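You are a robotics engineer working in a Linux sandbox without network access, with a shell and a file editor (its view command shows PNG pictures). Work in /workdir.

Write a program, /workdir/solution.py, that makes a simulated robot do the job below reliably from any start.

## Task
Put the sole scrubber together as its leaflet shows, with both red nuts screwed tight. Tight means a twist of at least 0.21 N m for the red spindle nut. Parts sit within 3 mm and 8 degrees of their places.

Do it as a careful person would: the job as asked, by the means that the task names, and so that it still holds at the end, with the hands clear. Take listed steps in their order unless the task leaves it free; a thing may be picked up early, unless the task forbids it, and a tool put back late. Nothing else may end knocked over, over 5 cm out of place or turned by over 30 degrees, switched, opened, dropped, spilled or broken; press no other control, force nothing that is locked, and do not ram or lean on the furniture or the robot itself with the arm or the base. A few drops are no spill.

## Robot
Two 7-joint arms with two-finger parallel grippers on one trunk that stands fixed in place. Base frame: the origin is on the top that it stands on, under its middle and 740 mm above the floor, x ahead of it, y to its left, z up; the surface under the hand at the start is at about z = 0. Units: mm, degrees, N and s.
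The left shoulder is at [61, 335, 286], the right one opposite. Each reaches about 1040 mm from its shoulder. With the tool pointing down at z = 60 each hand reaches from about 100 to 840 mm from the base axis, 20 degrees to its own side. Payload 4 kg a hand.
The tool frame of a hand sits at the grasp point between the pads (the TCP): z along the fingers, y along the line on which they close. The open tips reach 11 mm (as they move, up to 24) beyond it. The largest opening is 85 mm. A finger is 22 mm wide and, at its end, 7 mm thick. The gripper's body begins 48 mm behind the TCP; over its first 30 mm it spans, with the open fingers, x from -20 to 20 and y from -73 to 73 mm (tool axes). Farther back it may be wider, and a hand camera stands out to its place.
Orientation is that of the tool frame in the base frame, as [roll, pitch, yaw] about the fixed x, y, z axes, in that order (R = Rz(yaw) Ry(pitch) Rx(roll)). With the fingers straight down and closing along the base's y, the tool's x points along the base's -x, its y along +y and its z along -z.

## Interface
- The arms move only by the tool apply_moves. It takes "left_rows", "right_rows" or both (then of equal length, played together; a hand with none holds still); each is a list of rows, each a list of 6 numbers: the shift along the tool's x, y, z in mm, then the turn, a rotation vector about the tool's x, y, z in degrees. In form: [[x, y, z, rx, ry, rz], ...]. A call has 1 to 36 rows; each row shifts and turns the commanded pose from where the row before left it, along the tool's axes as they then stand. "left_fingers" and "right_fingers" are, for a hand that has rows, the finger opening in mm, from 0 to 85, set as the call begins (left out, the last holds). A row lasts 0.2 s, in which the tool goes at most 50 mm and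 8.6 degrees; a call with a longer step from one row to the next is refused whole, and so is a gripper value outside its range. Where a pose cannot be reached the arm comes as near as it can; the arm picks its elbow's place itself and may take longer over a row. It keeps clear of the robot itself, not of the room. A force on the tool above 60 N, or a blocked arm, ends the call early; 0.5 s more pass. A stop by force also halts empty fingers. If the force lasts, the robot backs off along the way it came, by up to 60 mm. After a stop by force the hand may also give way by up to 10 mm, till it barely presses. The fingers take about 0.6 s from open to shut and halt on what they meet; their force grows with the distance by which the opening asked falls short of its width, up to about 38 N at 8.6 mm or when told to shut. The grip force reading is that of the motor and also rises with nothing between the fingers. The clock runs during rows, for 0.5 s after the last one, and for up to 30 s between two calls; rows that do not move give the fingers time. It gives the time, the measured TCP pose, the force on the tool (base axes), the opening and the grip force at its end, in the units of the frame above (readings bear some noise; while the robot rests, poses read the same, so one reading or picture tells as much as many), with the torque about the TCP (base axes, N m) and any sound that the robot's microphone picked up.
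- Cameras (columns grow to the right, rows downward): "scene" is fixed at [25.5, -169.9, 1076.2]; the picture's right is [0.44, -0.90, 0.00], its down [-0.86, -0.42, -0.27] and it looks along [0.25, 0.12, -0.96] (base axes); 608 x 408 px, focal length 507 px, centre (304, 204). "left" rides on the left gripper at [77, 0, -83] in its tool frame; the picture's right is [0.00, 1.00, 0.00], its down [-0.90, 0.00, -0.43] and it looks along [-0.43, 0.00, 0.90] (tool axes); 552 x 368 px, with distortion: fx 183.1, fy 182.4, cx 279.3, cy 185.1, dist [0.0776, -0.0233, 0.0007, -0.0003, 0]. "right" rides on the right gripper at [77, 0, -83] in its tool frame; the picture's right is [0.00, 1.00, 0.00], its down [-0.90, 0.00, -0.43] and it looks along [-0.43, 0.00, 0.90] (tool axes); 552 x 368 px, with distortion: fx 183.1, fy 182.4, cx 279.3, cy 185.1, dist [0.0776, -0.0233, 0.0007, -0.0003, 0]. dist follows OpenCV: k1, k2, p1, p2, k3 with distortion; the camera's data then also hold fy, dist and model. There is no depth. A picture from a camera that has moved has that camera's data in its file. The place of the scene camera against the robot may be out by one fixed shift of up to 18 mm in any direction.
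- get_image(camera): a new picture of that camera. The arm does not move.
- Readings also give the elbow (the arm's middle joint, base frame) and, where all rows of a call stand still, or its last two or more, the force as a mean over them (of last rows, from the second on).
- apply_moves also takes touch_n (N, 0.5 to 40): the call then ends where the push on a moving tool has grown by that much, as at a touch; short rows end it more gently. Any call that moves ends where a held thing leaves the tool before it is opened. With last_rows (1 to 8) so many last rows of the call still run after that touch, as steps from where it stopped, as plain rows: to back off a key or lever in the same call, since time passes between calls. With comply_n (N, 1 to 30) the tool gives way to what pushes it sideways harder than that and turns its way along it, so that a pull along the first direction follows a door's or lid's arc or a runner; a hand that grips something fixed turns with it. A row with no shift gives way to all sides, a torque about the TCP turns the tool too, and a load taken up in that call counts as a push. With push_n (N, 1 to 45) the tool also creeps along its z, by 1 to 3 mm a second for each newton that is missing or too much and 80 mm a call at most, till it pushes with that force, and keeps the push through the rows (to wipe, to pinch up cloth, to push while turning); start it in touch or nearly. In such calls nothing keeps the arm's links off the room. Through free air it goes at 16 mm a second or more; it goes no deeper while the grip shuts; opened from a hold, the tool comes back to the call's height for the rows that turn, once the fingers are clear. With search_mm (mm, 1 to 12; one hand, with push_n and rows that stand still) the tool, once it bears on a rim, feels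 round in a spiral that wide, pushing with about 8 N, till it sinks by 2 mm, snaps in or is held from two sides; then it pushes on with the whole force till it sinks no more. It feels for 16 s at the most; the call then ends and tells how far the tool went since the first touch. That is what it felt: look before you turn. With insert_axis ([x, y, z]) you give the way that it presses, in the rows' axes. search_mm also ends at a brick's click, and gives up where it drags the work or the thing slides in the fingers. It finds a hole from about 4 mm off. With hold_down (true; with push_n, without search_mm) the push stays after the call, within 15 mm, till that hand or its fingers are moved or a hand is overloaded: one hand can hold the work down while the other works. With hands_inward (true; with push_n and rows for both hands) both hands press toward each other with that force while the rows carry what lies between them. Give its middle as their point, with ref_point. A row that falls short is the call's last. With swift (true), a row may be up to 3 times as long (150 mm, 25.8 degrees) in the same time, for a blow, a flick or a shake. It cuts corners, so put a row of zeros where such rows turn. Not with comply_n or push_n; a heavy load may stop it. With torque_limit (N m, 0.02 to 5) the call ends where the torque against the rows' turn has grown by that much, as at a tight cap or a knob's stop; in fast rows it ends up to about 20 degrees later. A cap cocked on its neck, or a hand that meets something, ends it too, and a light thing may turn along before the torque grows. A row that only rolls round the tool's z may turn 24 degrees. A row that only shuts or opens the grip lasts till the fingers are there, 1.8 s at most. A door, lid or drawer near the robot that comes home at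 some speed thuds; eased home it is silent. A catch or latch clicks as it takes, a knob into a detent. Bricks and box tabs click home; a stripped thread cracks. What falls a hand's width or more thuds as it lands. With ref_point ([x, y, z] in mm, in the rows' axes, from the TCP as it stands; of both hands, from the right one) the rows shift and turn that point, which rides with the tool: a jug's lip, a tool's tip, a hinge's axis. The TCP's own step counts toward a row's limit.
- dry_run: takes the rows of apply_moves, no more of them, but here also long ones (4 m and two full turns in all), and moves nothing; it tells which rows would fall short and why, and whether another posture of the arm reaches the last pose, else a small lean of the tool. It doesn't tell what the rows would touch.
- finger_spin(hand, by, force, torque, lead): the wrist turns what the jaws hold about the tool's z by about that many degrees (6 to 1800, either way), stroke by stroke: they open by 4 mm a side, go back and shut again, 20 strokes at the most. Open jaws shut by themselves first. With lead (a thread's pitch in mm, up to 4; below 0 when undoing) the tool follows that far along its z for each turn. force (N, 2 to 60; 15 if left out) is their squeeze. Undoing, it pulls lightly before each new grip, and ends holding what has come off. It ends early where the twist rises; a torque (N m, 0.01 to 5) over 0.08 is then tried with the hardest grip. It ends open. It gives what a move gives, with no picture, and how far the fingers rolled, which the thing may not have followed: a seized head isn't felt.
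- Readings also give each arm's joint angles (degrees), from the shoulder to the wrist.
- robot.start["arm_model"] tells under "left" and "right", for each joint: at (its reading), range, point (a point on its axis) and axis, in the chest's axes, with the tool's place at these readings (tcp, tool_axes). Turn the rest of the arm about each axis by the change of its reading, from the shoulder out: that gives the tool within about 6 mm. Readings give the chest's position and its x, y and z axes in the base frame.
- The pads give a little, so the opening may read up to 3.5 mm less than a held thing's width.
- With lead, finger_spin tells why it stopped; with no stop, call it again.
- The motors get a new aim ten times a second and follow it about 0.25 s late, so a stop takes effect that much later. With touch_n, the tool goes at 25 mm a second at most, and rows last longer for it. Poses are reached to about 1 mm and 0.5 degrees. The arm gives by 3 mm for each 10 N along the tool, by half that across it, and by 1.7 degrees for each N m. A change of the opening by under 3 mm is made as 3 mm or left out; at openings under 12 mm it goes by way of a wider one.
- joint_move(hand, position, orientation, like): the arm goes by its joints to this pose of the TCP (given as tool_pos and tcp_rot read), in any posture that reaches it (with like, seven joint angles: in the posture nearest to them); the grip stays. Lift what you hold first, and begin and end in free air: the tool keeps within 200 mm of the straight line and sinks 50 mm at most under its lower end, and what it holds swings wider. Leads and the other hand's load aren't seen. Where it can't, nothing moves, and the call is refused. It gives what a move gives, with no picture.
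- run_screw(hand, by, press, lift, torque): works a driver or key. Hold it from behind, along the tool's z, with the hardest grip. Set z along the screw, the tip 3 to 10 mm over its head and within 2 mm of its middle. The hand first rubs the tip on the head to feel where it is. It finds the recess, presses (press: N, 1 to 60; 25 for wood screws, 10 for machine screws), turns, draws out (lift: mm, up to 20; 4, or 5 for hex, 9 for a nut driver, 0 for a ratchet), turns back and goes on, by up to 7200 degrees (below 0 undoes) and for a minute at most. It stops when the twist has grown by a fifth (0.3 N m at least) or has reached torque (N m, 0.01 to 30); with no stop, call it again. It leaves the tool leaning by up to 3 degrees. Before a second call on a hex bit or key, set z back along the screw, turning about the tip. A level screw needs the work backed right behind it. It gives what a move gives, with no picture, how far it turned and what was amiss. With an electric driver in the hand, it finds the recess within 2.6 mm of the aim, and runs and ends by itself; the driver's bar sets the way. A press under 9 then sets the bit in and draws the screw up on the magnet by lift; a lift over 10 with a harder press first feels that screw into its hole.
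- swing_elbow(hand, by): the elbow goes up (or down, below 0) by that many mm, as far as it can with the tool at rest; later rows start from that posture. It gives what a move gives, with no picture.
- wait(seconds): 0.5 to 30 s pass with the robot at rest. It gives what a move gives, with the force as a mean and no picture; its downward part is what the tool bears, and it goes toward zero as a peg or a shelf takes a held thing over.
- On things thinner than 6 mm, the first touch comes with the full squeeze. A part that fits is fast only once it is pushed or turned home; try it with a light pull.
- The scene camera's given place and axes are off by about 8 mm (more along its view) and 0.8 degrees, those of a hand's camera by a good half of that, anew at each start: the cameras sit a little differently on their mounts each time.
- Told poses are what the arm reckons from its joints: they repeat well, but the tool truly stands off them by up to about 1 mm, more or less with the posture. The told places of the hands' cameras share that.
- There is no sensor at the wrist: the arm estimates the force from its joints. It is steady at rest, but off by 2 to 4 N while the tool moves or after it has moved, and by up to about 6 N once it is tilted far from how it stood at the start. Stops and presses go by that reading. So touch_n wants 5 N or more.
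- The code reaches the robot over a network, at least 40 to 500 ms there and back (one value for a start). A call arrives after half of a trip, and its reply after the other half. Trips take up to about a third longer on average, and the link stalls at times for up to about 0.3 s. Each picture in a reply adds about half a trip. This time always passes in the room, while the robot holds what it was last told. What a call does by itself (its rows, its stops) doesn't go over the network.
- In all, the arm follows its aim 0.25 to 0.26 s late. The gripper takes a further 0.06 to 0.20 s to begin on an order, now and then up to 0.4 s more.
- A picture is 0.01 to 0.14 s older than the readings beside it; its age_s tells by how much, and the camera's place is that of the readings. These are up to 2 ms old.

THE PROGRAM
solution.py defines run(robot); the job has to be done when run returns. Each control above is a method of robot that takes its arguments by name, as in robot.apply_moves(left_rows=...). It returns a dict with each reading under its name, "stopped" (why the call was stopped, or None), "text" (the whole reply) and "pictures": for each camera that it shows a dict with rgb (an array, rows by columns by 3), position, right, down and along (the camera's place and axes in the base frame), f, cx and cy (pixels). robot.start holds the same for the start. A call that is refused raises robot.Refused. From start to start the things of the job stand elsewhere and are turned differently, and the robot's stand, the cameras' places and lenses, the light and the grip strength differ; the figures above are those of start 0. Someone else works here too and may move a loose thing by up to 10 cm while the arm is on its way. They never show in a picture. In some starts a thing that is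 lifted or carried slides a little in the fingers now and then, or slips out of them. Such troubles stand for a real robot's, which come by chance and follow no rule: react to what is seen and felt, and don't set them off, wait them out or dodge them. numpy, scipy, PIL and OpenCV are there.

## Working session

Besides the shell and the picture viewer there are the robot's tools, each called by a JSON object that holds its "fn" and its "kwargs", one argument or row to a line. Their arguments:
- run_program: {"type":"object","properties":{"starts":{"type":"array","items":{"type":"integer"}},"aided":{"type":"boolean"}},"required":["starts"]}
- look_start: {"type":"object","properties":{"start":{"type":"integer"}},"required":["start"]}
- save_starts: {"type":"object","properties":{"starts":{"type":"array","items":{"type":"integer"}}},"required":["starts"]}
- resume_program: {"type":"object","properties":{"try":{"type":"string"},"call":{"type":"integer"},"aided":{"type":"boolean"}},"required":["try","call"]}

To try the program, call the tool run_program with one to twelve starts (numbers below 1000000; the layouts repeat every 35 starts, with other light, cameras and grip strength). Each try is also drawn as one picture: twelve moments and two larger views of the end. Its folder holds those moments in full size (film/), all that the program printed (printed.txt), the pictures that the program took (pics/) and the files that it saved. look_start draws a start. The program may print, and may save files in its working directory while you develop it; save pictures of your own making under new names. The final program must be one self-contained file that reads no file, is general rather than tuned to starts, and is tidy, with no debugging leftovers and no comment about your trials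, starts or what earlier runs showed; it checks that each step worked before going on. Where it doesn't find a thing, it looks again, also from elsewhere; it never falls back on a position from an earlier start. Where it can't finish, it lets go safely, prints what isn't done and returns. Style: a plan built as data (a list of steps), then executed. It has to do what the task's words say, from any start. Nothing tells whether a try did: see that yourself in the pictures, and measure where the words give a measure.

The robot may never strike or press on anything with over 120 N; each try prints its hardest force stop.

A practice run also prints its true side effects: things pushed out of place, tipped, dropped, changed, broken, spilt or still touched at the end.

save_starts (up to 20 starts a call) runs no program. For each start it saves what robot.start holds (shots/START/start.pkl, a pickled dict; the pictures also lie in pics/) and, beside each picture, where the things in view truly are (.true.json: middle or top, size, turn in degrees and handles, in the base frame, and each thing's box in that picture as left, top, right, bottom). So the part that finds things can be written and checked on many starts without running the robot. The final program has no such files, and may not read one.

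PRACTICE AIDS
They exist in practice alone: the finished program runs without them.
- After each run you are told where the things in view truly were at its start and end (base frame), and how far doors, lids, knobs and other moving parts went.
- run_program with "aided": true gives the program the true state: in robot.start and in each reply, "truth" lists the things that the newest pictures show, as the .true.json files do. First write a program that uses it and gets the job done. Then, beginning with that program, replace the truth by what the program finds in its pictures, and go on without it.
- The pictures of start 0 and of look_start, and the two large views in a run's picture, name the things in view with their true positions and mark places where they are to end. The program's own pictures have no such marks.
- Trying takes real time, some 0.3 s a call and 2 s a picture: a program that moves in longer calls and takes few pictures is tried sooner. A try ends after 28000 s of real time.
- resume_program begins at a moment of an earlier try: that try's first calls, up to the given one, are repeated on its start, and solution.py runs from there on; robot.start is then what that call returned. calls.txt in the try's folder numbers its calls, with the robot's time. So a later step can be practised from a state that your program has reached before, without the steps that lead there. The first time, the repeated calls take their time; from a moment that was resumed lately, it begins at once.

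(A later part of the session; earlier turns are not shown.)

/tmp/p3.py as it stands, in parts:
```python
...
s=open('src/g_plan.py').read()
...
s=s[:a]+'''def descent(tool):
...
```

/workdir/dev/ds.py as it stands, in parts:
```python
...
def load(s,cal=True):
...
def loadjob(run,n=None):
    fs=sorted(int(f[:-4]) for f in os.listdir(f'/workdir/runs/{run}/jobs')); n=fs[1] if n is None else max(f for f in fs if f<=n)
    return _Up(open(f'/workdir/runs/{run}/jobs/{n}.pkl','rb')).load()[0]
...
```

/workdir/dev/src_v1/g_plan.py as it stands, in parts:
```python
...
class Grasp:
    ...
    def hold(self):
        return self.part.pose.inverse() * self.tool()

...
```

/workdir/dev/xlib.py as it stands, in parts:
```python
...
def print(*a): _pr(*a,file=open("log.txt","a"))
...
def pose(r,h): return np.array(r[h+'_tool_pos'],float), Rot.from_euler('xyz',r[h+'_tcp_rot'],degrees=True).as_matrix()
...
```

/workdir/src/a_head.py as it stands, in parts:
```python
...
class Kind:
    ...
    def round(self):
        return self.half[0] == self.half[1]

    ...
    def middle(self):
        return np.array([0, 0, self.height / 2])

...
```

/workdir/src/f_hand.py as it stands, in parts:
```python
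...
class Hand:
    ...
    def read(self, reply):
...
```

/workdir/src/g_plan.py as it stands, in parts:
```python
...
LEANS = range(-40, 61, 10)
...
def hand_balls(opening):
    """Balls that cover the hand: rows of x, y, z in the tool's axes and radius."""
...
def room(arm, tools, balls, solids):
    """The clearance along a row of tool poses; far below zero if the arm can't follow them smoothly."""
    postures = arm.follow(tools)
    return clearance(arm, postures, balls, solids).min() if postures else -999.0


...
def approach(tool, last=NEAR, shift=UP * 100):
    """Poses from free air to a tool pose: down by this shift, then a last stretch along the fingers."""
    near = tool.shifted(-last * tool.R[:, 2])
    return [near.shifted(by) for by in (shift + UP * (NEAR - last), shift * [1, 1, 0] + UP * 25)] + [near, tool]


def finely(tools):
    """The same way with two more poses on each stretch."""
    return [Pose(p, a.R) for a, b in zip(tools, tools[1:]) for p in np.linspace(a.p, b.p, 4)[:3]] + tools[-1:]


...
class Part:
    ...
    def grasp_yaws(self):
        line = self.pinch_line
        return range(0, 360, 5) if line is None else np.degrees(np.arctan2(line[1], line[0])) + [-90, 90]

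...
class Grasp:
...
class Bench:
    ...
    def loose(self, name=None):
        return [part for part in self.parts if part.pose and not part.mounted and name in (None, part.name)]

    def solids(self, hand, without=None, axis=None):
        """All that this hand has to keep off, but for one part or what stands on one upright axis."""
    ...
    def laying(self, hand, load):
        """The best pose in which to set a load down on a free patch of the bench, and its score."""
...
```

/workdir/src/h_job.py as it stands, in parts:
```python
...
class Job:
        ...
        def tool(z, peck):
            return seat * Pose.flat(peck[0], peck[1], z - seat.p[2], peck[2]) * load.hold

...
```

{"fn": "run_program", "kwargs": {
  "starts": [8,43,3,11,6,13,46,18,36,37,39,40],
  "aided": true
}}

```text
start 8: the program ran to its end; ended at 1595 s after 690 calls; force stops 0; side effects: none; picture: runs/035_start8/film.png
truly, at the start (base frame, mm): black brush ring middle [281.0, 151.0, 9.0], turned -160.0 degrees; blue brush ring middle [417.0, 260.0, 9.0], turned -51.0 degrees; white brush ring middle [142.0, 73.0, 9.0], turned -106.0 degrees; flange middle [194.0, -247.0, 5.0], turned 165.0 degrees; flange middle [205.0, -173.0, 5.0], turned 116.0 degrees; splash guard middle [424.0, 76.0, 31.0], turned 61.0 degrees; black brush ring middle [423.0, -408.0, 9.0], turned -23.0 degrees; blue brush ring middle [183.0, -350.0, 9.0], turned -55.0 degrees; white brush ring middle [527.0, -447.0, 9.0], turned -40.0 degrees; flange middle [276.0, -324.0, 5.0], turned 137.0 degrees; flange middle [85.0, -484.0, 5.0], turned -160.0 degrees; splash guard middle [306.0, -432.0, 31.0], turned -7.0 degrees; flat sole brush middle [199.0, -57.0, 16.0], turned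 -26.0 degrees; red spindle nut middle [311.0, 53.0, 7.0], turned -170.0 degrees; scrubber leaflet middle [582.0, -170.0, 133.0], turned -90.0 degrees; worn stud middle [362.0, 270.0, 133.0], turned -90.0 degrees
truly, at the end (base frame, mm): black brush ring middle [378.0, -250.0, 74.0], turned 90.0 degrees; blue brush ring middle [378.0, -90.0, 92.0], turned -90.0 degrees; white brush ring middle [378.0, -250.0, 110.0], turned 180.0 degrees; splash guard middle [378.0, -304.0, 81.0], turned 90.0 degrees; black brush ring middle [378.0, -90.0, 74.0], turned 0.0 degrees; blue brush ring middle [378.0, -250.0, 92.0], turned 0.0 degrees; white brush ring middle [378.0, -90.0, 110.0], turned -90.0 degrees; flange middle [378.0, -250.0, 123.0], turned 90.0 degrees; flange middle [378.0, -90.0, 123.0], turned -90.0 degrees; splash guard middle [378.0, -35.0, 81.0], turned 90.0 degrees; flat sole brush middle [379.0, -170.0, 66.0], turned 90.0 degrees; red spindle nut middle [378.0, -250.0, 135.0], turned 121.0 degrees; red spindle nut middle [378.0, -90.0, 135.0], turned 81.0 degrees
The sole scrubber is put together and both nuts are tight.

start 43: the program ran to its end; ended at 1765 s after 746 calls; force stops 0; side effects: none; picture: runs/035_start43/film.png
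truly, at the start (base frame, mm): black brush ring middle [281.0, 151.0, 9.0], turned -160.0 degrees; blue brush ring middle [417.0, 260.0, 9.0], turned -51.0 degrees; white brush ring middle [142.0, 73.0, 9.0], turned -106.0 degrees; flange middle [194.0, -247.0, 5.0], turned 165.0 degrees; flange middle [205.0, -173.0, 5.0], turned 116.0 degrees; splash guard middle [424.0, 76.0, 31.0], turned 61.0 degrees; black brush ring middle [423.0, -408.0, 9.0], turned -23.0 degrees; blue brush ring middle [183.0, -350.0, 9.0], turned -55.0 degrees; white brush ring middle [527.0, -447.0, 9.0], turned -40.0 degrees; flange middle [276.0, -324.0, 5.0], turned 137.0 degrees; flange middle [85.0, -484.0, 5.0], turned -160.0 degrees; splash guard middle [306.0, -432.0, 31.0], turned -7.0 degrees; flat sole brush middle [199.0, -57.0, 16.0], turned -26.0 degrees; red spindle nut middle [311.0, 53.0, 7.0], turned -170.0 degrees; scrubber leaflet middle [582.0, -170.0, 133.0], turned -90.0 degrees; worn stud middle [362.0, 270.0, 133.0], turned -90.0 degrees
truly, at the end (base frame, mm): black brush ring middle [378.0, -90.0, 74.0], turned -90.0 degrees; blue brush ring middle [378.0, -90.0, 92.0], turned -90.0 degrees; white brush ring middle [378.0, -90.0, 110.0], turned 179.0 degrees; splash guard middle [378.0, -305.0, 81.0], turned 90.0 degrees; black brush ring middle [378.0, -250.0, 74.0], turned 3.0 degrees; blue brush ring middle [378.0, -250.0, 92.0], turned 0.0 degrees; white brush ring middle [378.0, -251.0, 110.0], turned -1.0 degrees; flange middle [378.0, -250.0, 123.0], turned 90.0 degrees; flange middle [378.0, -90.0, 123.0], turned -90.0 degrees; splash guard middle [378.0, -35.0, 81.0], turned 90.0 degrees; flat sole brush middle [379.0, -170.0, 66.0], turned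 89.0 degrees; red spindle nut middle [378.0, -250.0, 135.0], turned 115.0 degrees; red spindle nut middle [378.0, -90.0, 135.0], turned 134.0 degrees
The sole scrubber is put together and both nuts are tight.

start 3: the program ran to its end; ended at 1520 s after 689 calls; force stops 0; side effects: none; picture: runs/035_start3/film.png
truly, at the start (base frame, mm): black brush ring middle [193.0, 122.0, 9.0], turned -175.0 degrees; blue brush ring middle [472.0, 205.0, 9.0], turned -176.0 degrees; white brush ring middle [475.0, 307.0, 9.0], turned 134.0 degrees; flange middle [272.0, -4.0, 5.0], turned -62.0 degrees; flange middle [383.0, 267.0, 5.0], turned -169.0 degrees; splash guard middle [271.0, 289.0, 31.0], turned 160.0 degrees; black brush ring middle [193.0, -370.0, 9.0], turned -159.0 degrees; blue brush ring middle [420.0, -365.0, 9.0], turned 15.0 degrees; white brush ring middle [244.0, -119.0, 9.0], turned 113.0 degrees; flange middle [174.0, -282.0, 5.0], turned 68.0 degrees; flange middle [485.0, -230.0, 5.0], turned 86.0 degrees; splash guard middle [269.0, -224.0, 31.0], turned 80.0 degrees; flat sole brush middle [177.0, 12.0, 16.0], turned 25.0 degrees; red spindle nut middle [310.0, 143.0, 7.0], turned 49.0 degrees; red spindle nut middle [395.0, -291.0, 7.0], turned -98.0 degrees; scrubber leaflet middle [623.0, -36.0, 133.0], turned -90.0 degrees
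truly, at the end (base frame, mm): black brush ring middle [428.0, -100.0, 74.0], turned -180.0 degrees; blue brush ring middle [428.0, -100.0, 92.0], turned -180.0 degrees; white brush ring middle [428.0, -101.0, 110.0], turned 90.0 degrees; splash guard middle [429.0, 115.0, 81.0], turned 90.0 degrees; black brush ring middle [428.0, 60.0, 74.0], turned 0.0 degrees; blue brush ring middle [428.0, 60.0, 92.0], turned 90.0 degrees; white brush ring middle [428.0, 59.0, 110.0], turned 180.0 degrees; flange middle [428.0, 60.0, 123.0], turned 0.0 degrees; flange middle [428.0, -100.0, 123.0], turned 90.0 degrees; splash guard middle [428.0, -155.0, 81.0], turned 90.0 degrees; flat sole brush middle [428.0, -20.0, 66.0], turned 90.0 degrees; red spindle nut middle [428.0, -100.0, 135.0], turned 9.0 degrees; red spindle nut middle [428.0, 60.0, 135.0], turned -106.0 degrees
The sole scrubber is put together and both nuts are tight.

start 11: the program ran to its end; ended at 644 s after 277 calls; force stops 0; side effects: none; picture: runs/035_start11/film.png
truly, at the start (base frame, mm): black brush ring middle [180.0, 190.0, 9.0], turned -99.0 degrees; blue brush ring middle [572.0, 261.0, 9.0], turned 61.0 degrees; white brush ring middle [301.0, 280.0, 9.0], turned 105.0 degrees; flange middle [219.0, 49.0, 5.0], turned -36.0 degrees; flange middle [291.0, 128.0, 5.0], turned 20.0 degrees; splash guard middle [377.0, 204.0, 31.0], turned 23.0 degrees; black brush ring middle [151.0, -65.0, 9.0], turned -177.0 degrees; blue brush ring middle [439.0, -405.0, 9.0], turned -8.0 degrees; white brush ring middle [217.0, -249.0, 9.0], turned 106.0 degrees; flange middle [475.0, -221.0, 5.0], turned 170.0 degrees; flange middle [410.0, -292.0, 5.0], turned -166.0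 degrees; splash guard middle [315.0, -256.0, 31.0], turned -28.0 degrees; flat sole brush middle [297.0, -31.0, 16.0], turned -92.0 degrees; red spindle nut middle [441.0, 364.0, 7.0], turned -65.0 degrees; red spindle nut middle [291.0, -118.0, 7.0], turned 64.0 degrees; worn stud middle [412.0, 420.0, 133.0], turned -90.0 degrees
truly, at the end (base frame, mm): black brush ring middle [428.0, -100.0, 74.0], turned -180.0 degrees; blue brush ring middle [428.0, -100.0, 92.0], turned 90.0 degrees; white brush ring middle [301.0, 280.0, 9.0], turned 105.0 degrees; flange middle [291.0, 128.0, 5.0], turned 20.0 degrees; splash guard middle [377.0, 204.0, 31.0], turned 23.0 degrees; black brush ring middle [428.0, 60.0, 74.0], turned -180.0 degrees; blue brush ring middle [215.0, -489.0, 27.0], turned -2.0 degrees; white brush ring middle [217.0, -249.0, 9.0], turned 106.0 degrees; flange middle [410.0, -292.0, 5.0], turned -166.0 degrees; splash guard middle [315.0, -256.0, 31.0], turned -28.0 degrees; flat sole brush middle [429.0, -20.0, 66.0], turned -90.0 degrees; red spindle nut middle [441.0, 364.0, 7.0], turned -65.0 degrees; red spindle nut middle [291.0, -118.0, 7.0], turned 64.0 degrees
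Stopped, as no blue ring was found within reach. Not done: [('mount', 'blue ring', 1), ('mount', 'white ring', -1), ('mount', 'white ring', 1), ('mount', 'flange', -1), ('mount', 'flange', 1), ('mount', 'guard', -1), ('mount', 'guard', 1), ('mount', 'nut', -1), ('tighten', 'nut', -1), ('mount', 'nut', 1), ('tighten', 'nut', 1)]

start 6: the program ran to its end; ended at 1056 s after 459 calls; force stops 0; side effects: none; picture: runs/035_start6/film.png
truly, at the start (base frame, mm): black brush ring middle [142.0, 200.0, 9.0], turned 9.0 degrees; blue brush ring middle [451.0, 253.0, 9.0], turned 77.0 degrees; white brush ring middle [551.0, 278.0, 9.0], turned 104.0 degrees; flange middle [194.0, 89.0, 5.0], turned -67.0 degrees; flange middle [245.0, 160.0, 5.0], turned -104.0 degrees; splash guard middle [334.0, 235.0, 31.0], turned 149.0 degrees; black brush ring middle [257.0, -247.0, 9.0], turned -36.0 degrees; blue brush ring middle [383.0, -416.0, 9.0], turned -48.0 degrees; white brush ring middle [537.0, -329.0, 9.0], turned -17.0 degrees; flange middle [287.0, -44.0, 5.0], turned 81.0 degrees; flange middle [357.0, -309.0, 5.0], turned 57.0 degrees; splash guard middle [158.0, -187.0, 31.0], turned -136.0 degrees; flat sole brush middle [189.0, -12.0, 16.0], turned -19.0 degrees; red spindle nut middle [280.0, 45.0, 7.0], turned 165.0 degrees; red spindle nut middle [449.0, -220.0, 7.0], turned 104.0 degrees; worn stud middle [360.0, 420.0, 133.0], turned -90.0 degrees
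truly, at the end (base frame, mm): black brush ring middle [428.0, -100.0, 74.0], turned -1.0 degrees; blue brush ring middle [428.0, -100.0, 92.0], turned -4.0 degrees; white brush ring middle [428.0, 60.0, 110.0], turned -180.0 degrees; flange middle [428.0, -100.0, 124.0], turned -179.0 degrees; splash guard middle [428.0, -155.0, 81.0], turned 90.0 degrees; black brush ring middle [428.0, 60.0, 74.0], turned 0.0 degrees; blue brush ring middle [428.0, 60.0, 92.0], turned 179.0 degrees; white brush ring middle [428.0, -100.0, 110.0], turned 1.0 degrees; flange middle [428.0, 59.0, 124.0], turned 90.0 degrees; splash guard middle [206.0, -271.0, 7.0], turned 85.0 degrees; flat sole brush middle [428.0, -20.0, 66.0], turned -90.0 degrees; red spindle nut middle [280.0, 45.0, 7.0], turned 165.0 degrees; red spindle nut middle [449.0, -220.0, 7.0], turned 104.0 degrees
Stopped, as no guard was found within reach. Not done: [('mount', 'guard', 1), ('mount', 'nut', -1), ('tighten', 'nut', -1), ('mount', 'nut', 1), ('tighten', 'nut', 1)]

start 13: the program ran to its end; ended at 1517 s after 729 calls; force stops 0; side effects: none; picture: runs/035_start13/film.png
truly, at the start (base frame, mm): black brush ring middle [350.0, 289.0, 9.0], turned 81.0 degrees; blue brush ring middle [565.0, 309.0, 9.0], turned 158.0 degrees; white brush ring middle [400.0, 395.0, 9.0], turned 102.0 degrees; flange middle [293.0, 363.0, 5.0], turned -27.0 degrees; flange middle [273.0, 266.0, 5.0], turned 90.0 degrees; splash guard middle [449.0, 259.0, 31.0], turned 6.0 degrees; black brush ring middle [452.0, -183.0, 9.0], turned -108.0 degrees; blue brush ring middle [461.0, -336.0, 9.0], turned 68.0 degrees; white brush ring middle [278.0, -236.0, 9.0], turned -40.0 degrees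; flange middle [372.0, -205.0, 5.0], turned -166.0 degrees; flange middle [218.0, -123.0, 5.0], turned 168.0 degrees; splash guard middle [235.0, -6.0, 31.0], turned 116.0 degrees; flat sole brush middle [258.0, 145.0, 16.0], turned 68.0 degrees; red spindle nut middle [159.0, 331.0, 7.0], turned 143.0 degrees; red spindle nut middle [195.0, -217.0, 7.0], turned -123.0 degrees; worn stud middle [412.0, 470.0, 133.0], turned -90.0 degrees
truly, at the end (base frame, mm): black brush ring middle [428.0, 110.0, 74.0], turned 89.0 degrees; blue brush ring middle [428.0, 110.0, 92.0], turned 179.0 degrees; white brush ring middle [428.0, 110.0, 110.0], turned -90.0 degrees; flange middle [428.0, 110.0, 123.0], turned -91.0 degrees; flange middle [428.0, -50.0, 123.0], turned 91.0 degrees; splash guard middle [428.0, 165.0, 81.0], turned -90.0 degrees; black brush ring middle [428.0, -50.0, 74.0], turned -91.0 degrees; blue brush ring middle [428.0, -50.0, 92.0], turned 91.0 degrees; white brush ring middle [428.0, -50.0, 110.0], turned 0.0 degrees; splash guard middle [428.0, -105.0, 81.0], turned 90.0 degrees; flat sole brush middle [428.0, 30.0, 66.0], turned 90.0 degrees; red spindle nut middle [428.0, 110.0, 135.0], turned -41.0 degrees; red spindle nut middle [428.0, -50.0, 135.0], turned -124.0 degrees
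The sole scrubber is put together and both nuts are tight.

start 46: the program ran to its end; ended at 1756 s after 741 calls; force stops 0; side effects: none; picture: runs/035_start46/film.png
truly, at the start (base frame, mm): black brush ring middle [180.0, 190.0, 9.0], turned -99.0 degrees; blue brush ring middle [572.0, 261.0, 9.0], turned 61.0 degrees; white brush ring middle [300.0, 280.0, 9.0], turned 105.0 degrees; flange middle [219.0, 49.0, 5.0], turned -36.0 degrees; flange middle [291.0, 128.0, 5.0], turned 20.0 degrees; splash guard middle [377.0, 205.0, 31.0], turned 23.0 degrees; black brush ring middle [151.0, -65.0, 9.0], turned -177.0 degrees; blue brush ring middle [439.0, -405.0, 9.0], turned -8.0 degrees; white brush ring middle [217.0, -248.0, 9.0], turned 106.0 degrees; flange middle [476.0, -221.0, 5.0], turned 171.0 degrees; flange middle [410.0, -292.0, 5.0], turned -166.0 degrees; splash guard middle [315.0, -256.0, 31.0], turned -28.0 degrees; flat sole brush middle [297.0, -31.0, 16.0], turned -92.0 degrees; red spindle nut middle [441.0, 364.0, 7.0], turned -65.0 degrees; red spindle nut middle [291.0, -118.0, 7.0], turned 64.0 degrees; scrubber leaflet middle [622.0, -138.0, 133.0], turned -89.0 degrees
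truly, at the end (base frame, mm): black brush ring middle [428.0, -100.0, 74.0], turned -179.0 degrees; blue brush ring middle [428.0, 60.0, 92.0], turned -90.0 degrees; white brush ring middle [428.0, 60.0, 110.0], turned 90.0 degrees; flange middle [428.0, -100.0, 123.0], turned -1.0 degrees; splash guard middle [428.0, -155.0, 81.0], turned -90.0 degrees; black brush ring middle [428.0, 60.0, 74.0], turned -179.0 degrees; blue brush ring middle [428.0, -100.0, 92.0], turned -1.0 degrees; white brush ring middle [428.0, -100.0, 110.0], turned 90.0 degrees; flange middle [428.0, 60.0, 123.0], turned -89.0 degrees; splash guard middle [427.0, 115.0, 81.0], turned -90.0 degrees; flat sole brush middle [429.0, -20.0, 66.0], turned -90.0 degrees; red spindle nut middle [428.0, 60.0, 135.0], turned 138.0 degrees; red spindle nut middle [428.0, -100.0, 135.0], turned 49.0 degrees
The sole scrubber is put together and both nuts are tight.

start 18: the program ran to its end; ended at 1288 s after 546 calls; force stops 0; side effects: splash guard is still touched; picture: runs/035_start18/film.png
truly, at the start (base frame, mm): black brush ring middle [274.0, 168.0, 9.0], turned 36.0 degrees; blue brush ring middle [373.0, 263.0, 9.0], turned -64.0 degrees; white brush ring middle [619.0, 219.0, 9.0], turned -47.0 degrees; flange middle [228.0, -37.0, 5.0], turned -25.0 degrees; flange middle [169.0, 165.0, 5.0], turned -112.0 degrees; splash guard middle [144.0, 242.0, 31.0], turned -63.0 degrees; black brush ring middle [415.0, -321.0, 9.0], turned 46.0 degrees; blue brush ring middle [572.0, -430.0, 9.0], turned 21.0 degrees; white brush ring middle [318.0, -269.0, 9.0], turned 124.0 degrees; flange middle [218.0, -257.0, 5.0], turned 64.0 degrees; flange middle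 [379.0, -462.0, 5.0], turned -96.0 degrees; splash guard middle [195.0, -452.0, 31.0], turned 82.0 degrees; flat sole brush middle [126.0, -220.0, 16.0], turned 174.0 degrees; red spindle nut middle [143.0, 28.0, 7.0], turned -123.0 degrees; red spindle nut middle [214.0, -384.0, 7.0], turned 158.0 degrees; scrubber leaflet middle [582.0, -70.0, 133.0], turned -90.0 degrees
truly, at the end (base frame, mm): black brush ring middle [378.0, -150.0, 74.0], turned 0.0 degrees; blue brush ring middle [378.0, 10.0, 92.0], turned -179.0 degrees; white brush ring middle [378.0, 10.0, 110.0], turned -89.0 degrees; flange middle [378.0, -150.0, 61.0], turned 0.0 degrees; flange middle [378.0, -150.0, 124.0], turned 179.0 degrees; splash guard middle [243.0, 206.0, 196.0], turned 150.0 degrees; black brush ring middle [378.0, 10.0, 74.0], turned 90.0 degrees; blue brush ring middle [378.0, -150.0, 92.0], turned 89.0 degrees; white brush ring middle [378.0, -150.0, 110.0], turned -180.0 degrees; flange middle [378.0, 10.0, 61.0], turned 90.0 degrees; flange middle [378.0, 10.0, 124.0], turned 1.0 degrees; splash guard middle [378.0, -205.0, 81.0], turned 90.0 degrees; flat sole brush middle [379.0, -70.0, 66.0], turned 90.0 degrees; red spindle nut middle [143.0, 28.0, 7.0], turned -123.0 degrees; stud middle [302.0, 430.0, 136.0], turned -90.0 degrees; scrap tray middle [201.0, 380.0, 15.0], turned -90.0 degrees
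Stopped, as there is no room to lay the guard down. Not done: [('mount', 'guard', 1), ('mount', 'nut', -1), ('tighten', 'nut', -1), ('mount', 'nut', 1), ('tighten', 'nut', 1)]

start 36: the program ran to its end; ended at 2179 s after 920 calls; force stops 0; side effects: none; picture: runs/035_start36/film.png
truly, at the start (base frame, mm): black brush ring middle [411.0, 341.0, 9.0], turned -156.0 degrees; blue brush ring middle [520.0, 284.0, 9.0], turned -128.0 degrees; white brush ring middle [274.0, 167.0, 9.0], turned 42.0 degrees; flange middle [273.0, -83.0, 5.0], turned -71.0 degrees; flange middle [176.0, 213.0, 5.0], turned 143.0 degrees; splash guard middle [394.0, 219.0, 31.0], turned -46.0 degrees; black brush ring middle [597.0, -358.0, 9.0], turned -10.0 degrees; blue brush ring middle [357.0, -282.0, 9.0], turned -172.0 degrees; white brush ring middle [402.0, -403.0, 9.0], turned 93.0 degrees; flange middle [174.0, -130.0, 5.0], turned -111.0 degrees; flange middle [215.0, -14.0, 5.0], turned 107.0 degrees; splash guard middle [204.0, -239.0, 31.0], turned -101.0 degrees; flat sole brush middle [455.0, -278.0, 16.0], turned 152.0 degrees; red spindle nut middle [322.0, 247.0, 7.0], turned 178.0 degrees; red spindle nut middle [312.0, -358.0, 7.0], turned 71.0 degrees; scrubber leaflet middle [627.0, -25.0, 133.0], turned -89.0 degrees
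truly, at the end (base frame, mm): black brush ring middle [428.0, 60.0, 74.0], turned -93.0 degrees; blue brush ring middle [428.0, 60.0, 92.0], turned -1.0 degrees; white brush ring middle [428.0, -100.0, 110.0], turned 0.0 degrees; flange middle [428.0, -100.0, 123.0], turned 89.0 degrees; splash guard middle [428.0, -155.0, 81.0], turned -90.0 degrees; black brush ring middle [428.0, -100.0, 74.0], turned 90.0 degrees; blue brush ring middle [428.0, -100.0, 92.0], turned -176.0 degrees; white brush ring middle [428.0, 60.0, 110.0], turned 178.0 degrees; flange middle [428.0, 60.0, 123.0], turned 90.0 degrees; splash guard middle [429.0, 115.0, 81.0], turned -90.0 degrees; flat sole brush middle [428.0, -20.0, 66.0], turned 90.0 degrees; red spindle nut middle [428.0, -100.0, 135.0], turned 105.0 degrees; red spindle nut middle [428.0, 60.0, 135.0], turned 85.0 degrees
The sole scrubber is put together and both nuts are tight.

start 37: the program ran to its end; ended at 1647 s after 775 calls; force stops 0; side effects: none; picture: runs/035_start37/film.png
truly, at the start (base frame, mm): black brush ring middle [117.0, 142.0, 9.0], turned 104.0 degrees; blue brush ring middle [326.0, 242.0, 9.0], turned -3.0 degrees; white brush ring middle [434.0, 320.0, 9.0], turned 105.0 degrees; flange middle [216.0, 59.0, 5.0], turned -108.0 degrees; flange middle [92.0, 47.0, 5.0], turned 37.0 degrees; splash guard middle [289.0, 368.0, 31.0], turned -2.0 degrees; black brush ring middle [413.0, -267.0, 9.0], turned 55.0 degrees; blue brush ring middle [356.0, -163.0, 9.0], turned 13.0 degrees; white brush ring middle [222.0, -188.0, 9.0], turned 164.0 degrees; flange middle [435.0, -166.0, 5.0], turned 92.0 degrees; flange middle [256.0, -325.0, 5.0], turned -77.0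 degrees; splash guard middle [141.0, -61.0, 31.0], turned 140.0 degrees; flat sole brush middle [247.0, -96.0, 16.0], turned 77.0 degrees; red spindle nut middle [188.0, 144.0, 7.0], turned 41.0 degrees; red spindle nut middle [562.0, -257.0, 7.0], turned -156.0 degrees; scrubber leaflet middle [570.0, 28.0, 133.0], turned -91.0 degrees
truly, at the end (base frame, mm): black brush ring middle [378.0, 110.0, 74.0], turned 89.0 degrees; blue brush ring middle [378.0, -50.0, 92.0], turned -1.0 degrees; white brush ring middle [378.0, 110.0, 110.0], turned -90.0 degrees; flange middle [378.0, -50.0, 123.0], turned 89.0 degrees; splash guard middle [378.0, 164.0, 81.0], turned 90.0 degrees; black brush ring middle [378.0, -50.0, 74.0], turned 90.0 degrees; blue brush ring middle [378.0, 110.0, 92.0], turned 90.0 degrees; white brush ring middle [378.0, -50.0, 110.0], turned 180.0 degrees; flange middle [378.0, 110.0, 123.0], turned 0.0 degrees; flange middle [378.0, 110.0, 60.0], turned 0.0 degrees; splash guard middle [378.0, -105.0, 81.0], turned -90.0 degrees; flat sole brush middle [378.0, 31.0, 66.0], turned -90.0 degrees; red spindle nut middle [378.0, -50.0, 135.0], turned -21.0 degrees; red spindle nut middle [378.0, 110.0, 135.0], turned -69.0 degrees
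The sole scrubber is put together and both nuts are tight.

start 39: the program ran to its end; ended at 1573 s after 682 calls; force stops 0; side effects: none; picture: runs/035_start39/film.png
truly, at the start (base frame, mm): black brush ring middle [135.0, 185.0, 9.0], turned 12.0 degrees; blue brush ring middle [456.0, 372.0, 9.0], turned 5.0 degrees; white brush ring middle [244.0, 78.0, 9.0], turned 165.0 degrees; flange middle [308.0, 277.0, 5.0], turned -149.0 degrees; flange middle [507.0, 249.0, 5.0], turned -102.0 degrees; splash guard middle [113.0, 14.0, 31.0], turned -82.0 degrees; black brush ring middle [538.0, -295.0, 9.0], turned 47.0 degrees; blue brush ring middle [295.0, -215.0, 9.0], turned 122.0 degrees; white brush ring middle [479.0, -401.0, 9.0], turned -27.0 degrees; flange middle [305.0, -358.0, 5.0], turned -25.0 degrees; flange middle [171.0, -213.0, 5.0], turned 42.0 degrees; splash guard middle [299.0, -107.0, 31.0], turned 106.0 degrees; flat sole brush middle [209.0, -91.0, 16.0], turned 2.0 degrees; red spindle nut middle [164.0, 60.0, 7.0], turned -179.0 degrees; red spindle nut middle [181.0, -326.0, 7.0], turned -130.0 degrees; scrubber leaflet middle [631.0, -2.0, 133.0], turned -90.0 degrees
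truly, at the end (base frame, mm): black brush ring middle [428.0, 60.0, 74.0], turned 0.0 degrees; blue brush ring middle [428.0, 60.0, 92.0], turned -90.0 degrees; white brush ring middle [428.0, -100.0, 110.0], turned 90.0 degrees; flange middle [428.0, -100.0, 123.0], turned 179.0 degrees; splash guard middle [429.0, 115.0, 81.0], turned -90.0 degrees; black brush ring middle [428.0, -100.0, 74.0], turned 90.0 degrees; blue brush ring middle [428.0, -100.0, 92.0], turned 180.0 degrees; white brush ring middle [428.0, 60.0, 110.0], turned 0.0 degrees; flange middle [428.0, 59.0, 123.0], turned -180.0 degrees; splash guard middle [429.0, -155.0, 81.0], turned 90.0 degrees; flat sole brush middle [428.0, -20.0, 66.0], turned 90.0 degrees; red spindle nut middle [428.0, -100.0, 135.0], turned 117.0 degrees; red spindle nut middle [428.0, 60.0, 135.0], turned 165.0 degrees
The sole scrubber is put together and both nuts are tight.

start 40: the program ran to its end; ended at 1425 s after 705 calls; force stops 0; side effects: none; picture: runs/035_start40/film.png
truly, at the start (base frame, mm): black brush ring middle [182.0, 241.0, 9.0], turned -170.0 degrees; blue brush ring middle [484.0, 227.0, 9.0], turned -71.0 degrees; white brush ring middle [596.0, 267.0, 9.0], turned 70.0 degrees; flange middle [297.0, 103.0, 5.0], turned -16.0 degrees; flange middle [203.0, 149.0, 5.0], turned 117.0 degrees; splash guard middle [356.0, 211.0, 31.0], turned 108.0 degrees; black brush ring middle [424.0, -215.0, 9.0], turned 10.0 degrees; blue brush ring middle [508.0, -404.0, 9.0], turned 42.0 degrees; white brush ring middle [335.0, -290.0, 9.0], turned 76.0 degrees; flange middle [226.0, -175.0, 5.0], turned -141.0 degrees; flange middle [438.0, -310.0, 5.0], turned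 -155.0 degrees; splash guard middle [146.0, -182.0, 31.0], turned 180.0 degrees; flat sole brush middle [245.0, -46.0, 16.0], turned -95.0 degrees; red spindle nut middle [281.0, 271.0, 7.0], turned -44.0 degrees; red spindle nut middle [406.0, -417.0, 7.0], turned 176.0 degrees; worn stud middle [412.0, 420.0, 133.0], turned -90.0 degrees
truly, at the end (base frame, mm): black brush ring middle [428.0, -100.0, 74.0], turned 179.0 degrees; blue brush ring middle [428.0, 59.0, 92.0], turned -90.0 degrees; white brush ring middle [428.0, 59.0, 110.0], turned -90.0 degrees; flange middle [428.0, -100.0, 123.0], turned 90.0 degrees; splash guard middle [428.0, -155.0, 81.0], turned 90.0 degrees; black brush ring middle [428.0, 60.0, 74.0], turned 180.0 degrees; blue brush ring middle [428.0, -100.0, 92.0], turned 90.0 degrees; white brush ring middle [428.0, -100.0, 110.0], turned 89.0 degrees; flange middle [428.0, 60.0, 123.0], turned -91.0 degrees; splash guard middle [427.0, 115.0, 81.0], turned -90.0 degrees; flat sole brush middle [428.0, -21.0, 66.0], turned -90.0 degrees; red spindle nut middle [428.0, -100.0, 135.0], turned -117.0 degrees; red spindle nut middle [428.0, 60.0, 135.0], turned 144.0 degrees
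The sole scrubber is put together and both nuts are tight.
```

```bash
cd /workdir; for s in 11 6 18; do echo "--- $s"; awk '/!!|STOP/{f=1} f' runs/035_start$s/log.txt | grep -v "^  slant\|^  route" | tail -n 70 | cut -c1-190 | awk '/SETBACK in mount: no|no room/{c++; if(c>1) next} c>1&&/^==/{next} {print}' | tail -n 32; done
```

```text
--- 11
#231 t=485.7 joint_move STOP stopped (right hand): the held thing left the tool; the commanded pose is now the measured one ['heard: thud']
!! #232 t=487.6 SETBACK in travel: the blue ring has slipped out of the fingers
== #232 t=487.6 mount blue ring 1
#232 look_round [427.98  59.89  83.  ]
!! #242 NOT ON SEAT blue ring 4
#242 search blue ring [ 437.87 -381.97  173.99]
#242 look_round [ 437.87 -381.97  173.99]
#252 look_round [ 500. -300.    0.]
#262 look_round [ 230. -300.    0.]
#272 look_round [ 215.16 -479.91   27.5 ]
#275  found (array([ 215.48, -488.9 ,   27.5 ]), array([-1.,  0.,  0.]), array([ 0., -0., -1.])) truth ([215.0, -489.0, 27.0], -2.0, 94)
!! #275 t=634.2 SETBACK in mount: no blue ring was found within reach
== #275 t=634.2 mount blue ring 1
--- 6
#354 t=755.8 apply_moves STOP stopped in row 3 (right hand): the held thing left the tool; the commanded pose is now the measured one []
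!! #355 t=757.0 SETBACK in pick: the guard has slipped out of the fingers
== #355 t=757.0 mount guard -1
#355 look_round [ 427.79 -155.25   50.  ]
!! #366 NOT ON SEAT guard 4
#366 search guard [333.93 235.09 101.5 ]
#366 look_round [333.93 235.09 101.5 ]
#378  found (array([333.66, 234.85,  31.  ]), array([0., 0., 1.]), array([-0.51, -0.86,  0.  ])) truth ([334.0, 235.0, 31.0], 150.0, 0)
pick left [ 157. -187.    0.] yaw 134 lean 0 spare 16.0 gap 34.3
  held #389 [ 157.35 -186.07] 133.8 w 4.0 in tool [-0.25  0.   65.1 ] truth ([158.0, -187.0, 31.0], -136.0, 0)
#393 t=857.6 joint_move STOP stopped (left hand): the held thing left the tool; the commanded pose is now the measured one ['heard: thud']
!! #394 t=858.9 SETBACK in travel: the guard has slipped out of the fingers
== #394 t=858.9 mount guard -1
#394 look_round [ 427.79 -155.25   50.  ]
!! #408 NOT ON SEAT guard 4
#408 search guard [ 183.25 -186.5   215.52]
#408 look_round [ 183.25 -186.5   215.52]
#420 look_round [ 203.51 -299.37   11.1 ]
#432  found (array([ 205.67, -270.48,    6.79]), array([ 0.  ,  0.99, -0.14]), array([ 1.  , -0.09,  0.  ])) truth ([206.0, -271.0, 7.0], 85.0, 99)
pick left [334. 235.   0.] yaw 239 lean 0 spare 16.0 gap 36.6
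  held #445 [333.43 234.74] -120.8 w 4.0 in tool [-0.02  0.   64.8 ] truth ([334.0, 235.0, 31.0], 149.0, 0)
  in: calls 5 foot 49.8 slid -0.4 seat [ 427.71 -154.95   50.  ] 180 truth ([428.0, -155.0, 81.0], 90.0, 0)
== #457 t=1043.8 mount guard 1
!! #457 t=1043.8 SETBACK in mount: no guard was found within reach
== #457 t=1043.8 mount guard 1
--- 18
#546 set_down
#546 set_down
#546 set_down
#546 set_down
#546 set_down
#546 set_down
#546 set_down
#546 set_down
#546 set_down
#546 set_down
#546 set_down
#546 set_down
#546 set_down
#546 set_down
#546 set_down
#546 set_down
#546 set_down
#546 set_down
#546 set_down
#546 set_down
#546 set_down
#546 set_down
#546 set_down
#546 set_down
#546 set_down
#546 set_down
#546 set_down
#546 set_down
#546 set_down
#546 set_down
#546 set_down
#546 set_down
```

```bash
cd /workdir && cat runs/035_start*/log.txt | grep -c "slipped out"; python - <<'EOF'
import re,glob,collections,numpy as np
D=collections.defaultdict(list)
for f in glob.glob('/workdir/runs/035_start*/log.txt'):
    nm=None
    for l in open(f):
        m=re.match(r'== .* mount (.*) -?\d',l)
        if m: nm=m[1].split()[-1]
        m=re.match(r'  in: calls (\d+) foot ([\d.]+) slid (-?[\d.]+) seat \[ *\S+ +\S+ +([\d.]+)',l)
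        if m: D[nm,float(m[4])].append((int(m[1]),float(m[2]),float(m[3])))
for k in sorted(D):
    a=np.array(D[k]); print(k,len(a),'calls',sorted(a[:,0].astype(int).tolist())[::-1][:6],'foot',np.percentile(a[:,1],[0,50,100]),'slid',np.percentile(a[:,2],[0,10,50,90,100]).round(1))
EOF
grep -h "SETBACK" runs/035_start*/log.txt | sed 's/.*SETBACK//' | cut -c1-80 | sort | uniq -c
```

```text
13
('brush', 50.0) 12 calls [15, 13, 9, 9, 5, 5] foot [49.9 50.1 50.6] slid [-0.4 -0.3  0.   6.3  7.3]
('flange', 56.0) 24 calls [5, 5, 5, 5, 5, 5] foot [74.2 74.8 75.3] slid [0.2 0.3 0.5 0.7 1.1]
('flange', 119.0) 22 calls [9, 5, 5, 5, 5, 5] foot [118.1 118.4 118.6] slid [0.1 0.2 0.6 0.9 1.1]
('guard', 50.0) 20 calls [25, 9, 7, 7, 7, 7] foot [49.8 50.  50.4] slid [-0.4 -0.3 -0.   0.2  0.4]
('nut', 135.0) 18 calls [5, 5, 5, 5, 5, 5] foot [134.2  134.75 139.4 ] slid [-1.  -0.1  0.5  0.9  1.1]
('ring', 65.0) 24 calls [17, 15, 5, 5, 5, 5] foot [73.5 74.7 77.4] slid [0.  0.3 0.6 0.9 1. ]
('ring', 83.0) 23 calls [17, 15, 9, 5, 5, 5] foot [82.  82.4 82.7] slid [0.1 0.4 0.5 0.8 0.9]
('ring', 101.0) 22 calls [9, 7, 5, 5, 5, 5] foot [100.2 100.5 100.6] slid [0.3 0.4 0.6 0.8 6.3]
      2  in insert: the part does not go into its seat
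     11  in mount: no blue ring was found within reach
     12  in mount: no guard was found within reach
      2  in mount: the nut is not in its seat
      1  in pick: the black ring was not seen where it lay
      1  in pick: the blue ring has slipped out of the fingers
      1  in pick: the blue ring was not seen where it lay
      1  in pick: the brush has slipped out of the fingers
      2  in pick: the flange has slipped out of the fingers
      5  in pick: the guard has slipped out of the fingers
      1  in pick: the tool did not arrive: stopped in row 2 (left hand): the force on th
      1  in pick: the white ring has slipped out of the fingers
      1  in pick: the white ring was not seen where it lay
     35  in set_down: there is no room to lay the guard down
      1  in take: the fingers did not close well on the black ring
      1  in take: the fingers did not close well on the blue ring
      1  in travel: the blue ring has slipped out of the fingers
      2  in travel: the guard has slipped out of the fingers
```

```bash
cd /workdir && awk '/!!|STOP/{f=1} f' runs/035_start18/log.txt | grep -v "^  slant\|^  route\|^#546\|^!! #546" | tail -n 32 | cut -c1-190; cat > /tmp/t9.py <<'EOF'
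exec(open('/workdir/dev/ds.py').read())
job=loadjob('035_start6',457); b=job.bench
p=b.loose('guard')[0]; print(p.pose.p,p.stance,p.width,[(type(s).__name__,s.middle[:2].round().tolist(),round(s.top)) for s in b.others])
for h in job.hands:
  for yaw in p.grasp_yaws():
    row=[]
    for lean in LEANS:
        g=Grasp(h,p,yaw,lean,8); gap=room(h.arm,finely(approach(g.tool())),hand_balls(g.opening),b.solids(h,p))
        row.append((lean,round(gap),round(b.laying(h,g.load())[1]) if gap>-30 else None))
    print(h.name,round(yaw),row)
job=loadjob('035_start18',546); b=job.bench
h=[h for h in job.hands if h.load][0]; p=h.load.part; print(h.name,p.pose.p,p.pose.R,p.stance,h.load.hold.p,h.load.hold.R,h.load.width,[(g.yaw,g.lean) for g in p.tries])
EOF
python /tmp/t9.py
```

```text
#384 t=866.0 apply_moves STOP stopped in row 3 (right hand): the held thing left the tool; the commanded pose is now the measured one ['heard: thud']
!! #385 t=867.5 SETBACK in pick: the flange has slipped out of the fingers
== #385 t=867.5 mount flange 1
#385 look_round [378.52   8.85 119.  ]
!! #396 NOT ON SEAT flange 4
#396 search flange [ 377.7  -437.68   61.6 ]
#396 look_round [ 377.7  -437.68   61.6 ]
#406  found (array([ 351.36, -419.36,    4.5 ]), array([0., 0., 1.]), array([0.97, 0.23, 0.  ])) truth ([352.0, -419.0, 5.0], -166.0, 180)
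pick right [ 351. -419.    0.] yaw 15 lean 10 spare 16.0 gap 43.8
  held #418 [ 352.48 -419.42] 12.7 w 39.9 in tool [-4.73 -0.   25.67] truth ([353.0, -419.0, 5.0], -166.0, 180)
  in: calls 5 foot 118.6 slid 0.2 seat [378.52   8.85 119.  ] 180 truth ([378.0, 10.0, 124.0], 1.0, 180)
== #431 t=994.3 mount guard -1
pick right [ 194. -453.    0.] yaw 172 lean -20 spare 16.0 gap 6.7
  held #442 [ 194.23 -452.45] 172.4 w 4.2 in tool [20.4   0.   63.66] truth ([195.0, -452.0, 31.0], 82.0, 0)
  in: calls 5 foot 49.9 slid -0.3 seat [ 378.04 -206.15   50.  ] 180 truth ([378.0, -205.0, 81.0], 90.0, 0)
== #454 t=1047.8 mount guard 1
pick right [145. 241.   0.] yaw 27 lean 20 spare 16.0 gap 6.2
  held #465 [144.84 241.39] 27.2 w 4.2 in tool [-20.1    0.    63.66] truth ([144.0, 242.0, 31.0], -63.0, 0)
#468 t=1080.2 apply_moves STOP stopped in row 4 (right hand): the held thing left the tool; the commanded pose is now the measured one ['heard: thud']
!! #469 t=1081.3 SETBACK in pick: the guard has slipped out of the fingers
== #469 t=1081.3 mount guard 1
#469 look_round [378.65  63.85  50.  ]
!! #479 NOT ON SEAT guard 4
#479 search guard [200.56 244.86 103.06]
#479 look_round [200.56 244.86 103.06]
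#491 look_round [214.16 230.72  11.1 ]
#501  found (array([227.64, 203.21,   6.79]), array([-0.  ,  0.99, -0.14]), array([ 0.9 ,  0.44, -0.  ])) truth ([227.0, 203.0, 7.0], 116.0, 99)
pick left [214. 231.  11.] yaw 26 lean 40 spare 16.0 gap 29.8
  held #514 [213.94 230.95] 26.1 w 61.9 in tool [-9.56 29.79 19.11] truth ([226.0, 205.0, 7.0], 116.0, 99)
#517 set_down
pick right [228. 180.  45.] yaw 240 lean 0 spare 16.0 gap 24.7
  held #543 [228.39 177.99] 149.8 w 4.2 in tool [-42.   -0.   11.5] truth ([244.0, 206.0, 45.0], 150.0, 90)
[ 208.38 -239.9    11.1 ] [ 0.  1. -0.] 62.0 [('Solid', [267.0, 460.0], 44), ('Solid', [387.0, 461.0], 140), ('Solid', [615.0, 25.0], -895), ('Solid', [622.0, 425.0], -724), ('Solid', [555.0, 620.0], 74), ('Wall', [1700.0, 0.0], 3000), ('Wall', [0.0, -1491.0], 3000)]
right -185 [(-40, 29, -100), (-30, 36, -100), (-20, -999, None), (-10, -999, None), (0, -999, None), (10, -999, None), (20, -999, None), (30, -999, None), (40, -999, None), (50, -999, None), (60, -999, None)]
right -5 [(-40, -999, None), (-30, -999, None), (-20, -999, None), (-10, -999, None), (0, -999, None), (10, -999, None), (20, -999, None), (30, -999, None), (40, -999, None), (50, -999, None), (60, -999, None)]
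left -185 [(-40, -999, None), (-30, -999, None), (-20, -999, None), (-10, 40, -100), (0, 25, -100), (10, -34, None), (20, -86, None), (30, -77, None), (40, -73, None), (50, -81, None), (60, -65, None)]
left -5 [(-40, -73, None), (-30, -77, None), (-20, -86, None), (-10, -34, None), (0, -9, -100), (10, 9, -100), (20, -999, None), (30, -999, None), (40, -999, None), (50, -999, None), (60, -999, None)]
right [228.39 177.99  45.1 ] [[-0.    0.86  0.5 ]
 [ 0.   -0.5   0.86]
 [ 1.    0.    0.  ]] [1. 0. 0.] [11.5  0.  42. ] [[-0. -0. -1.]
 [-0.  1.  0.]
 [ 1. -0. -0.]] 4.0 [(np.float64(-120.00000000000003), 0)]
```

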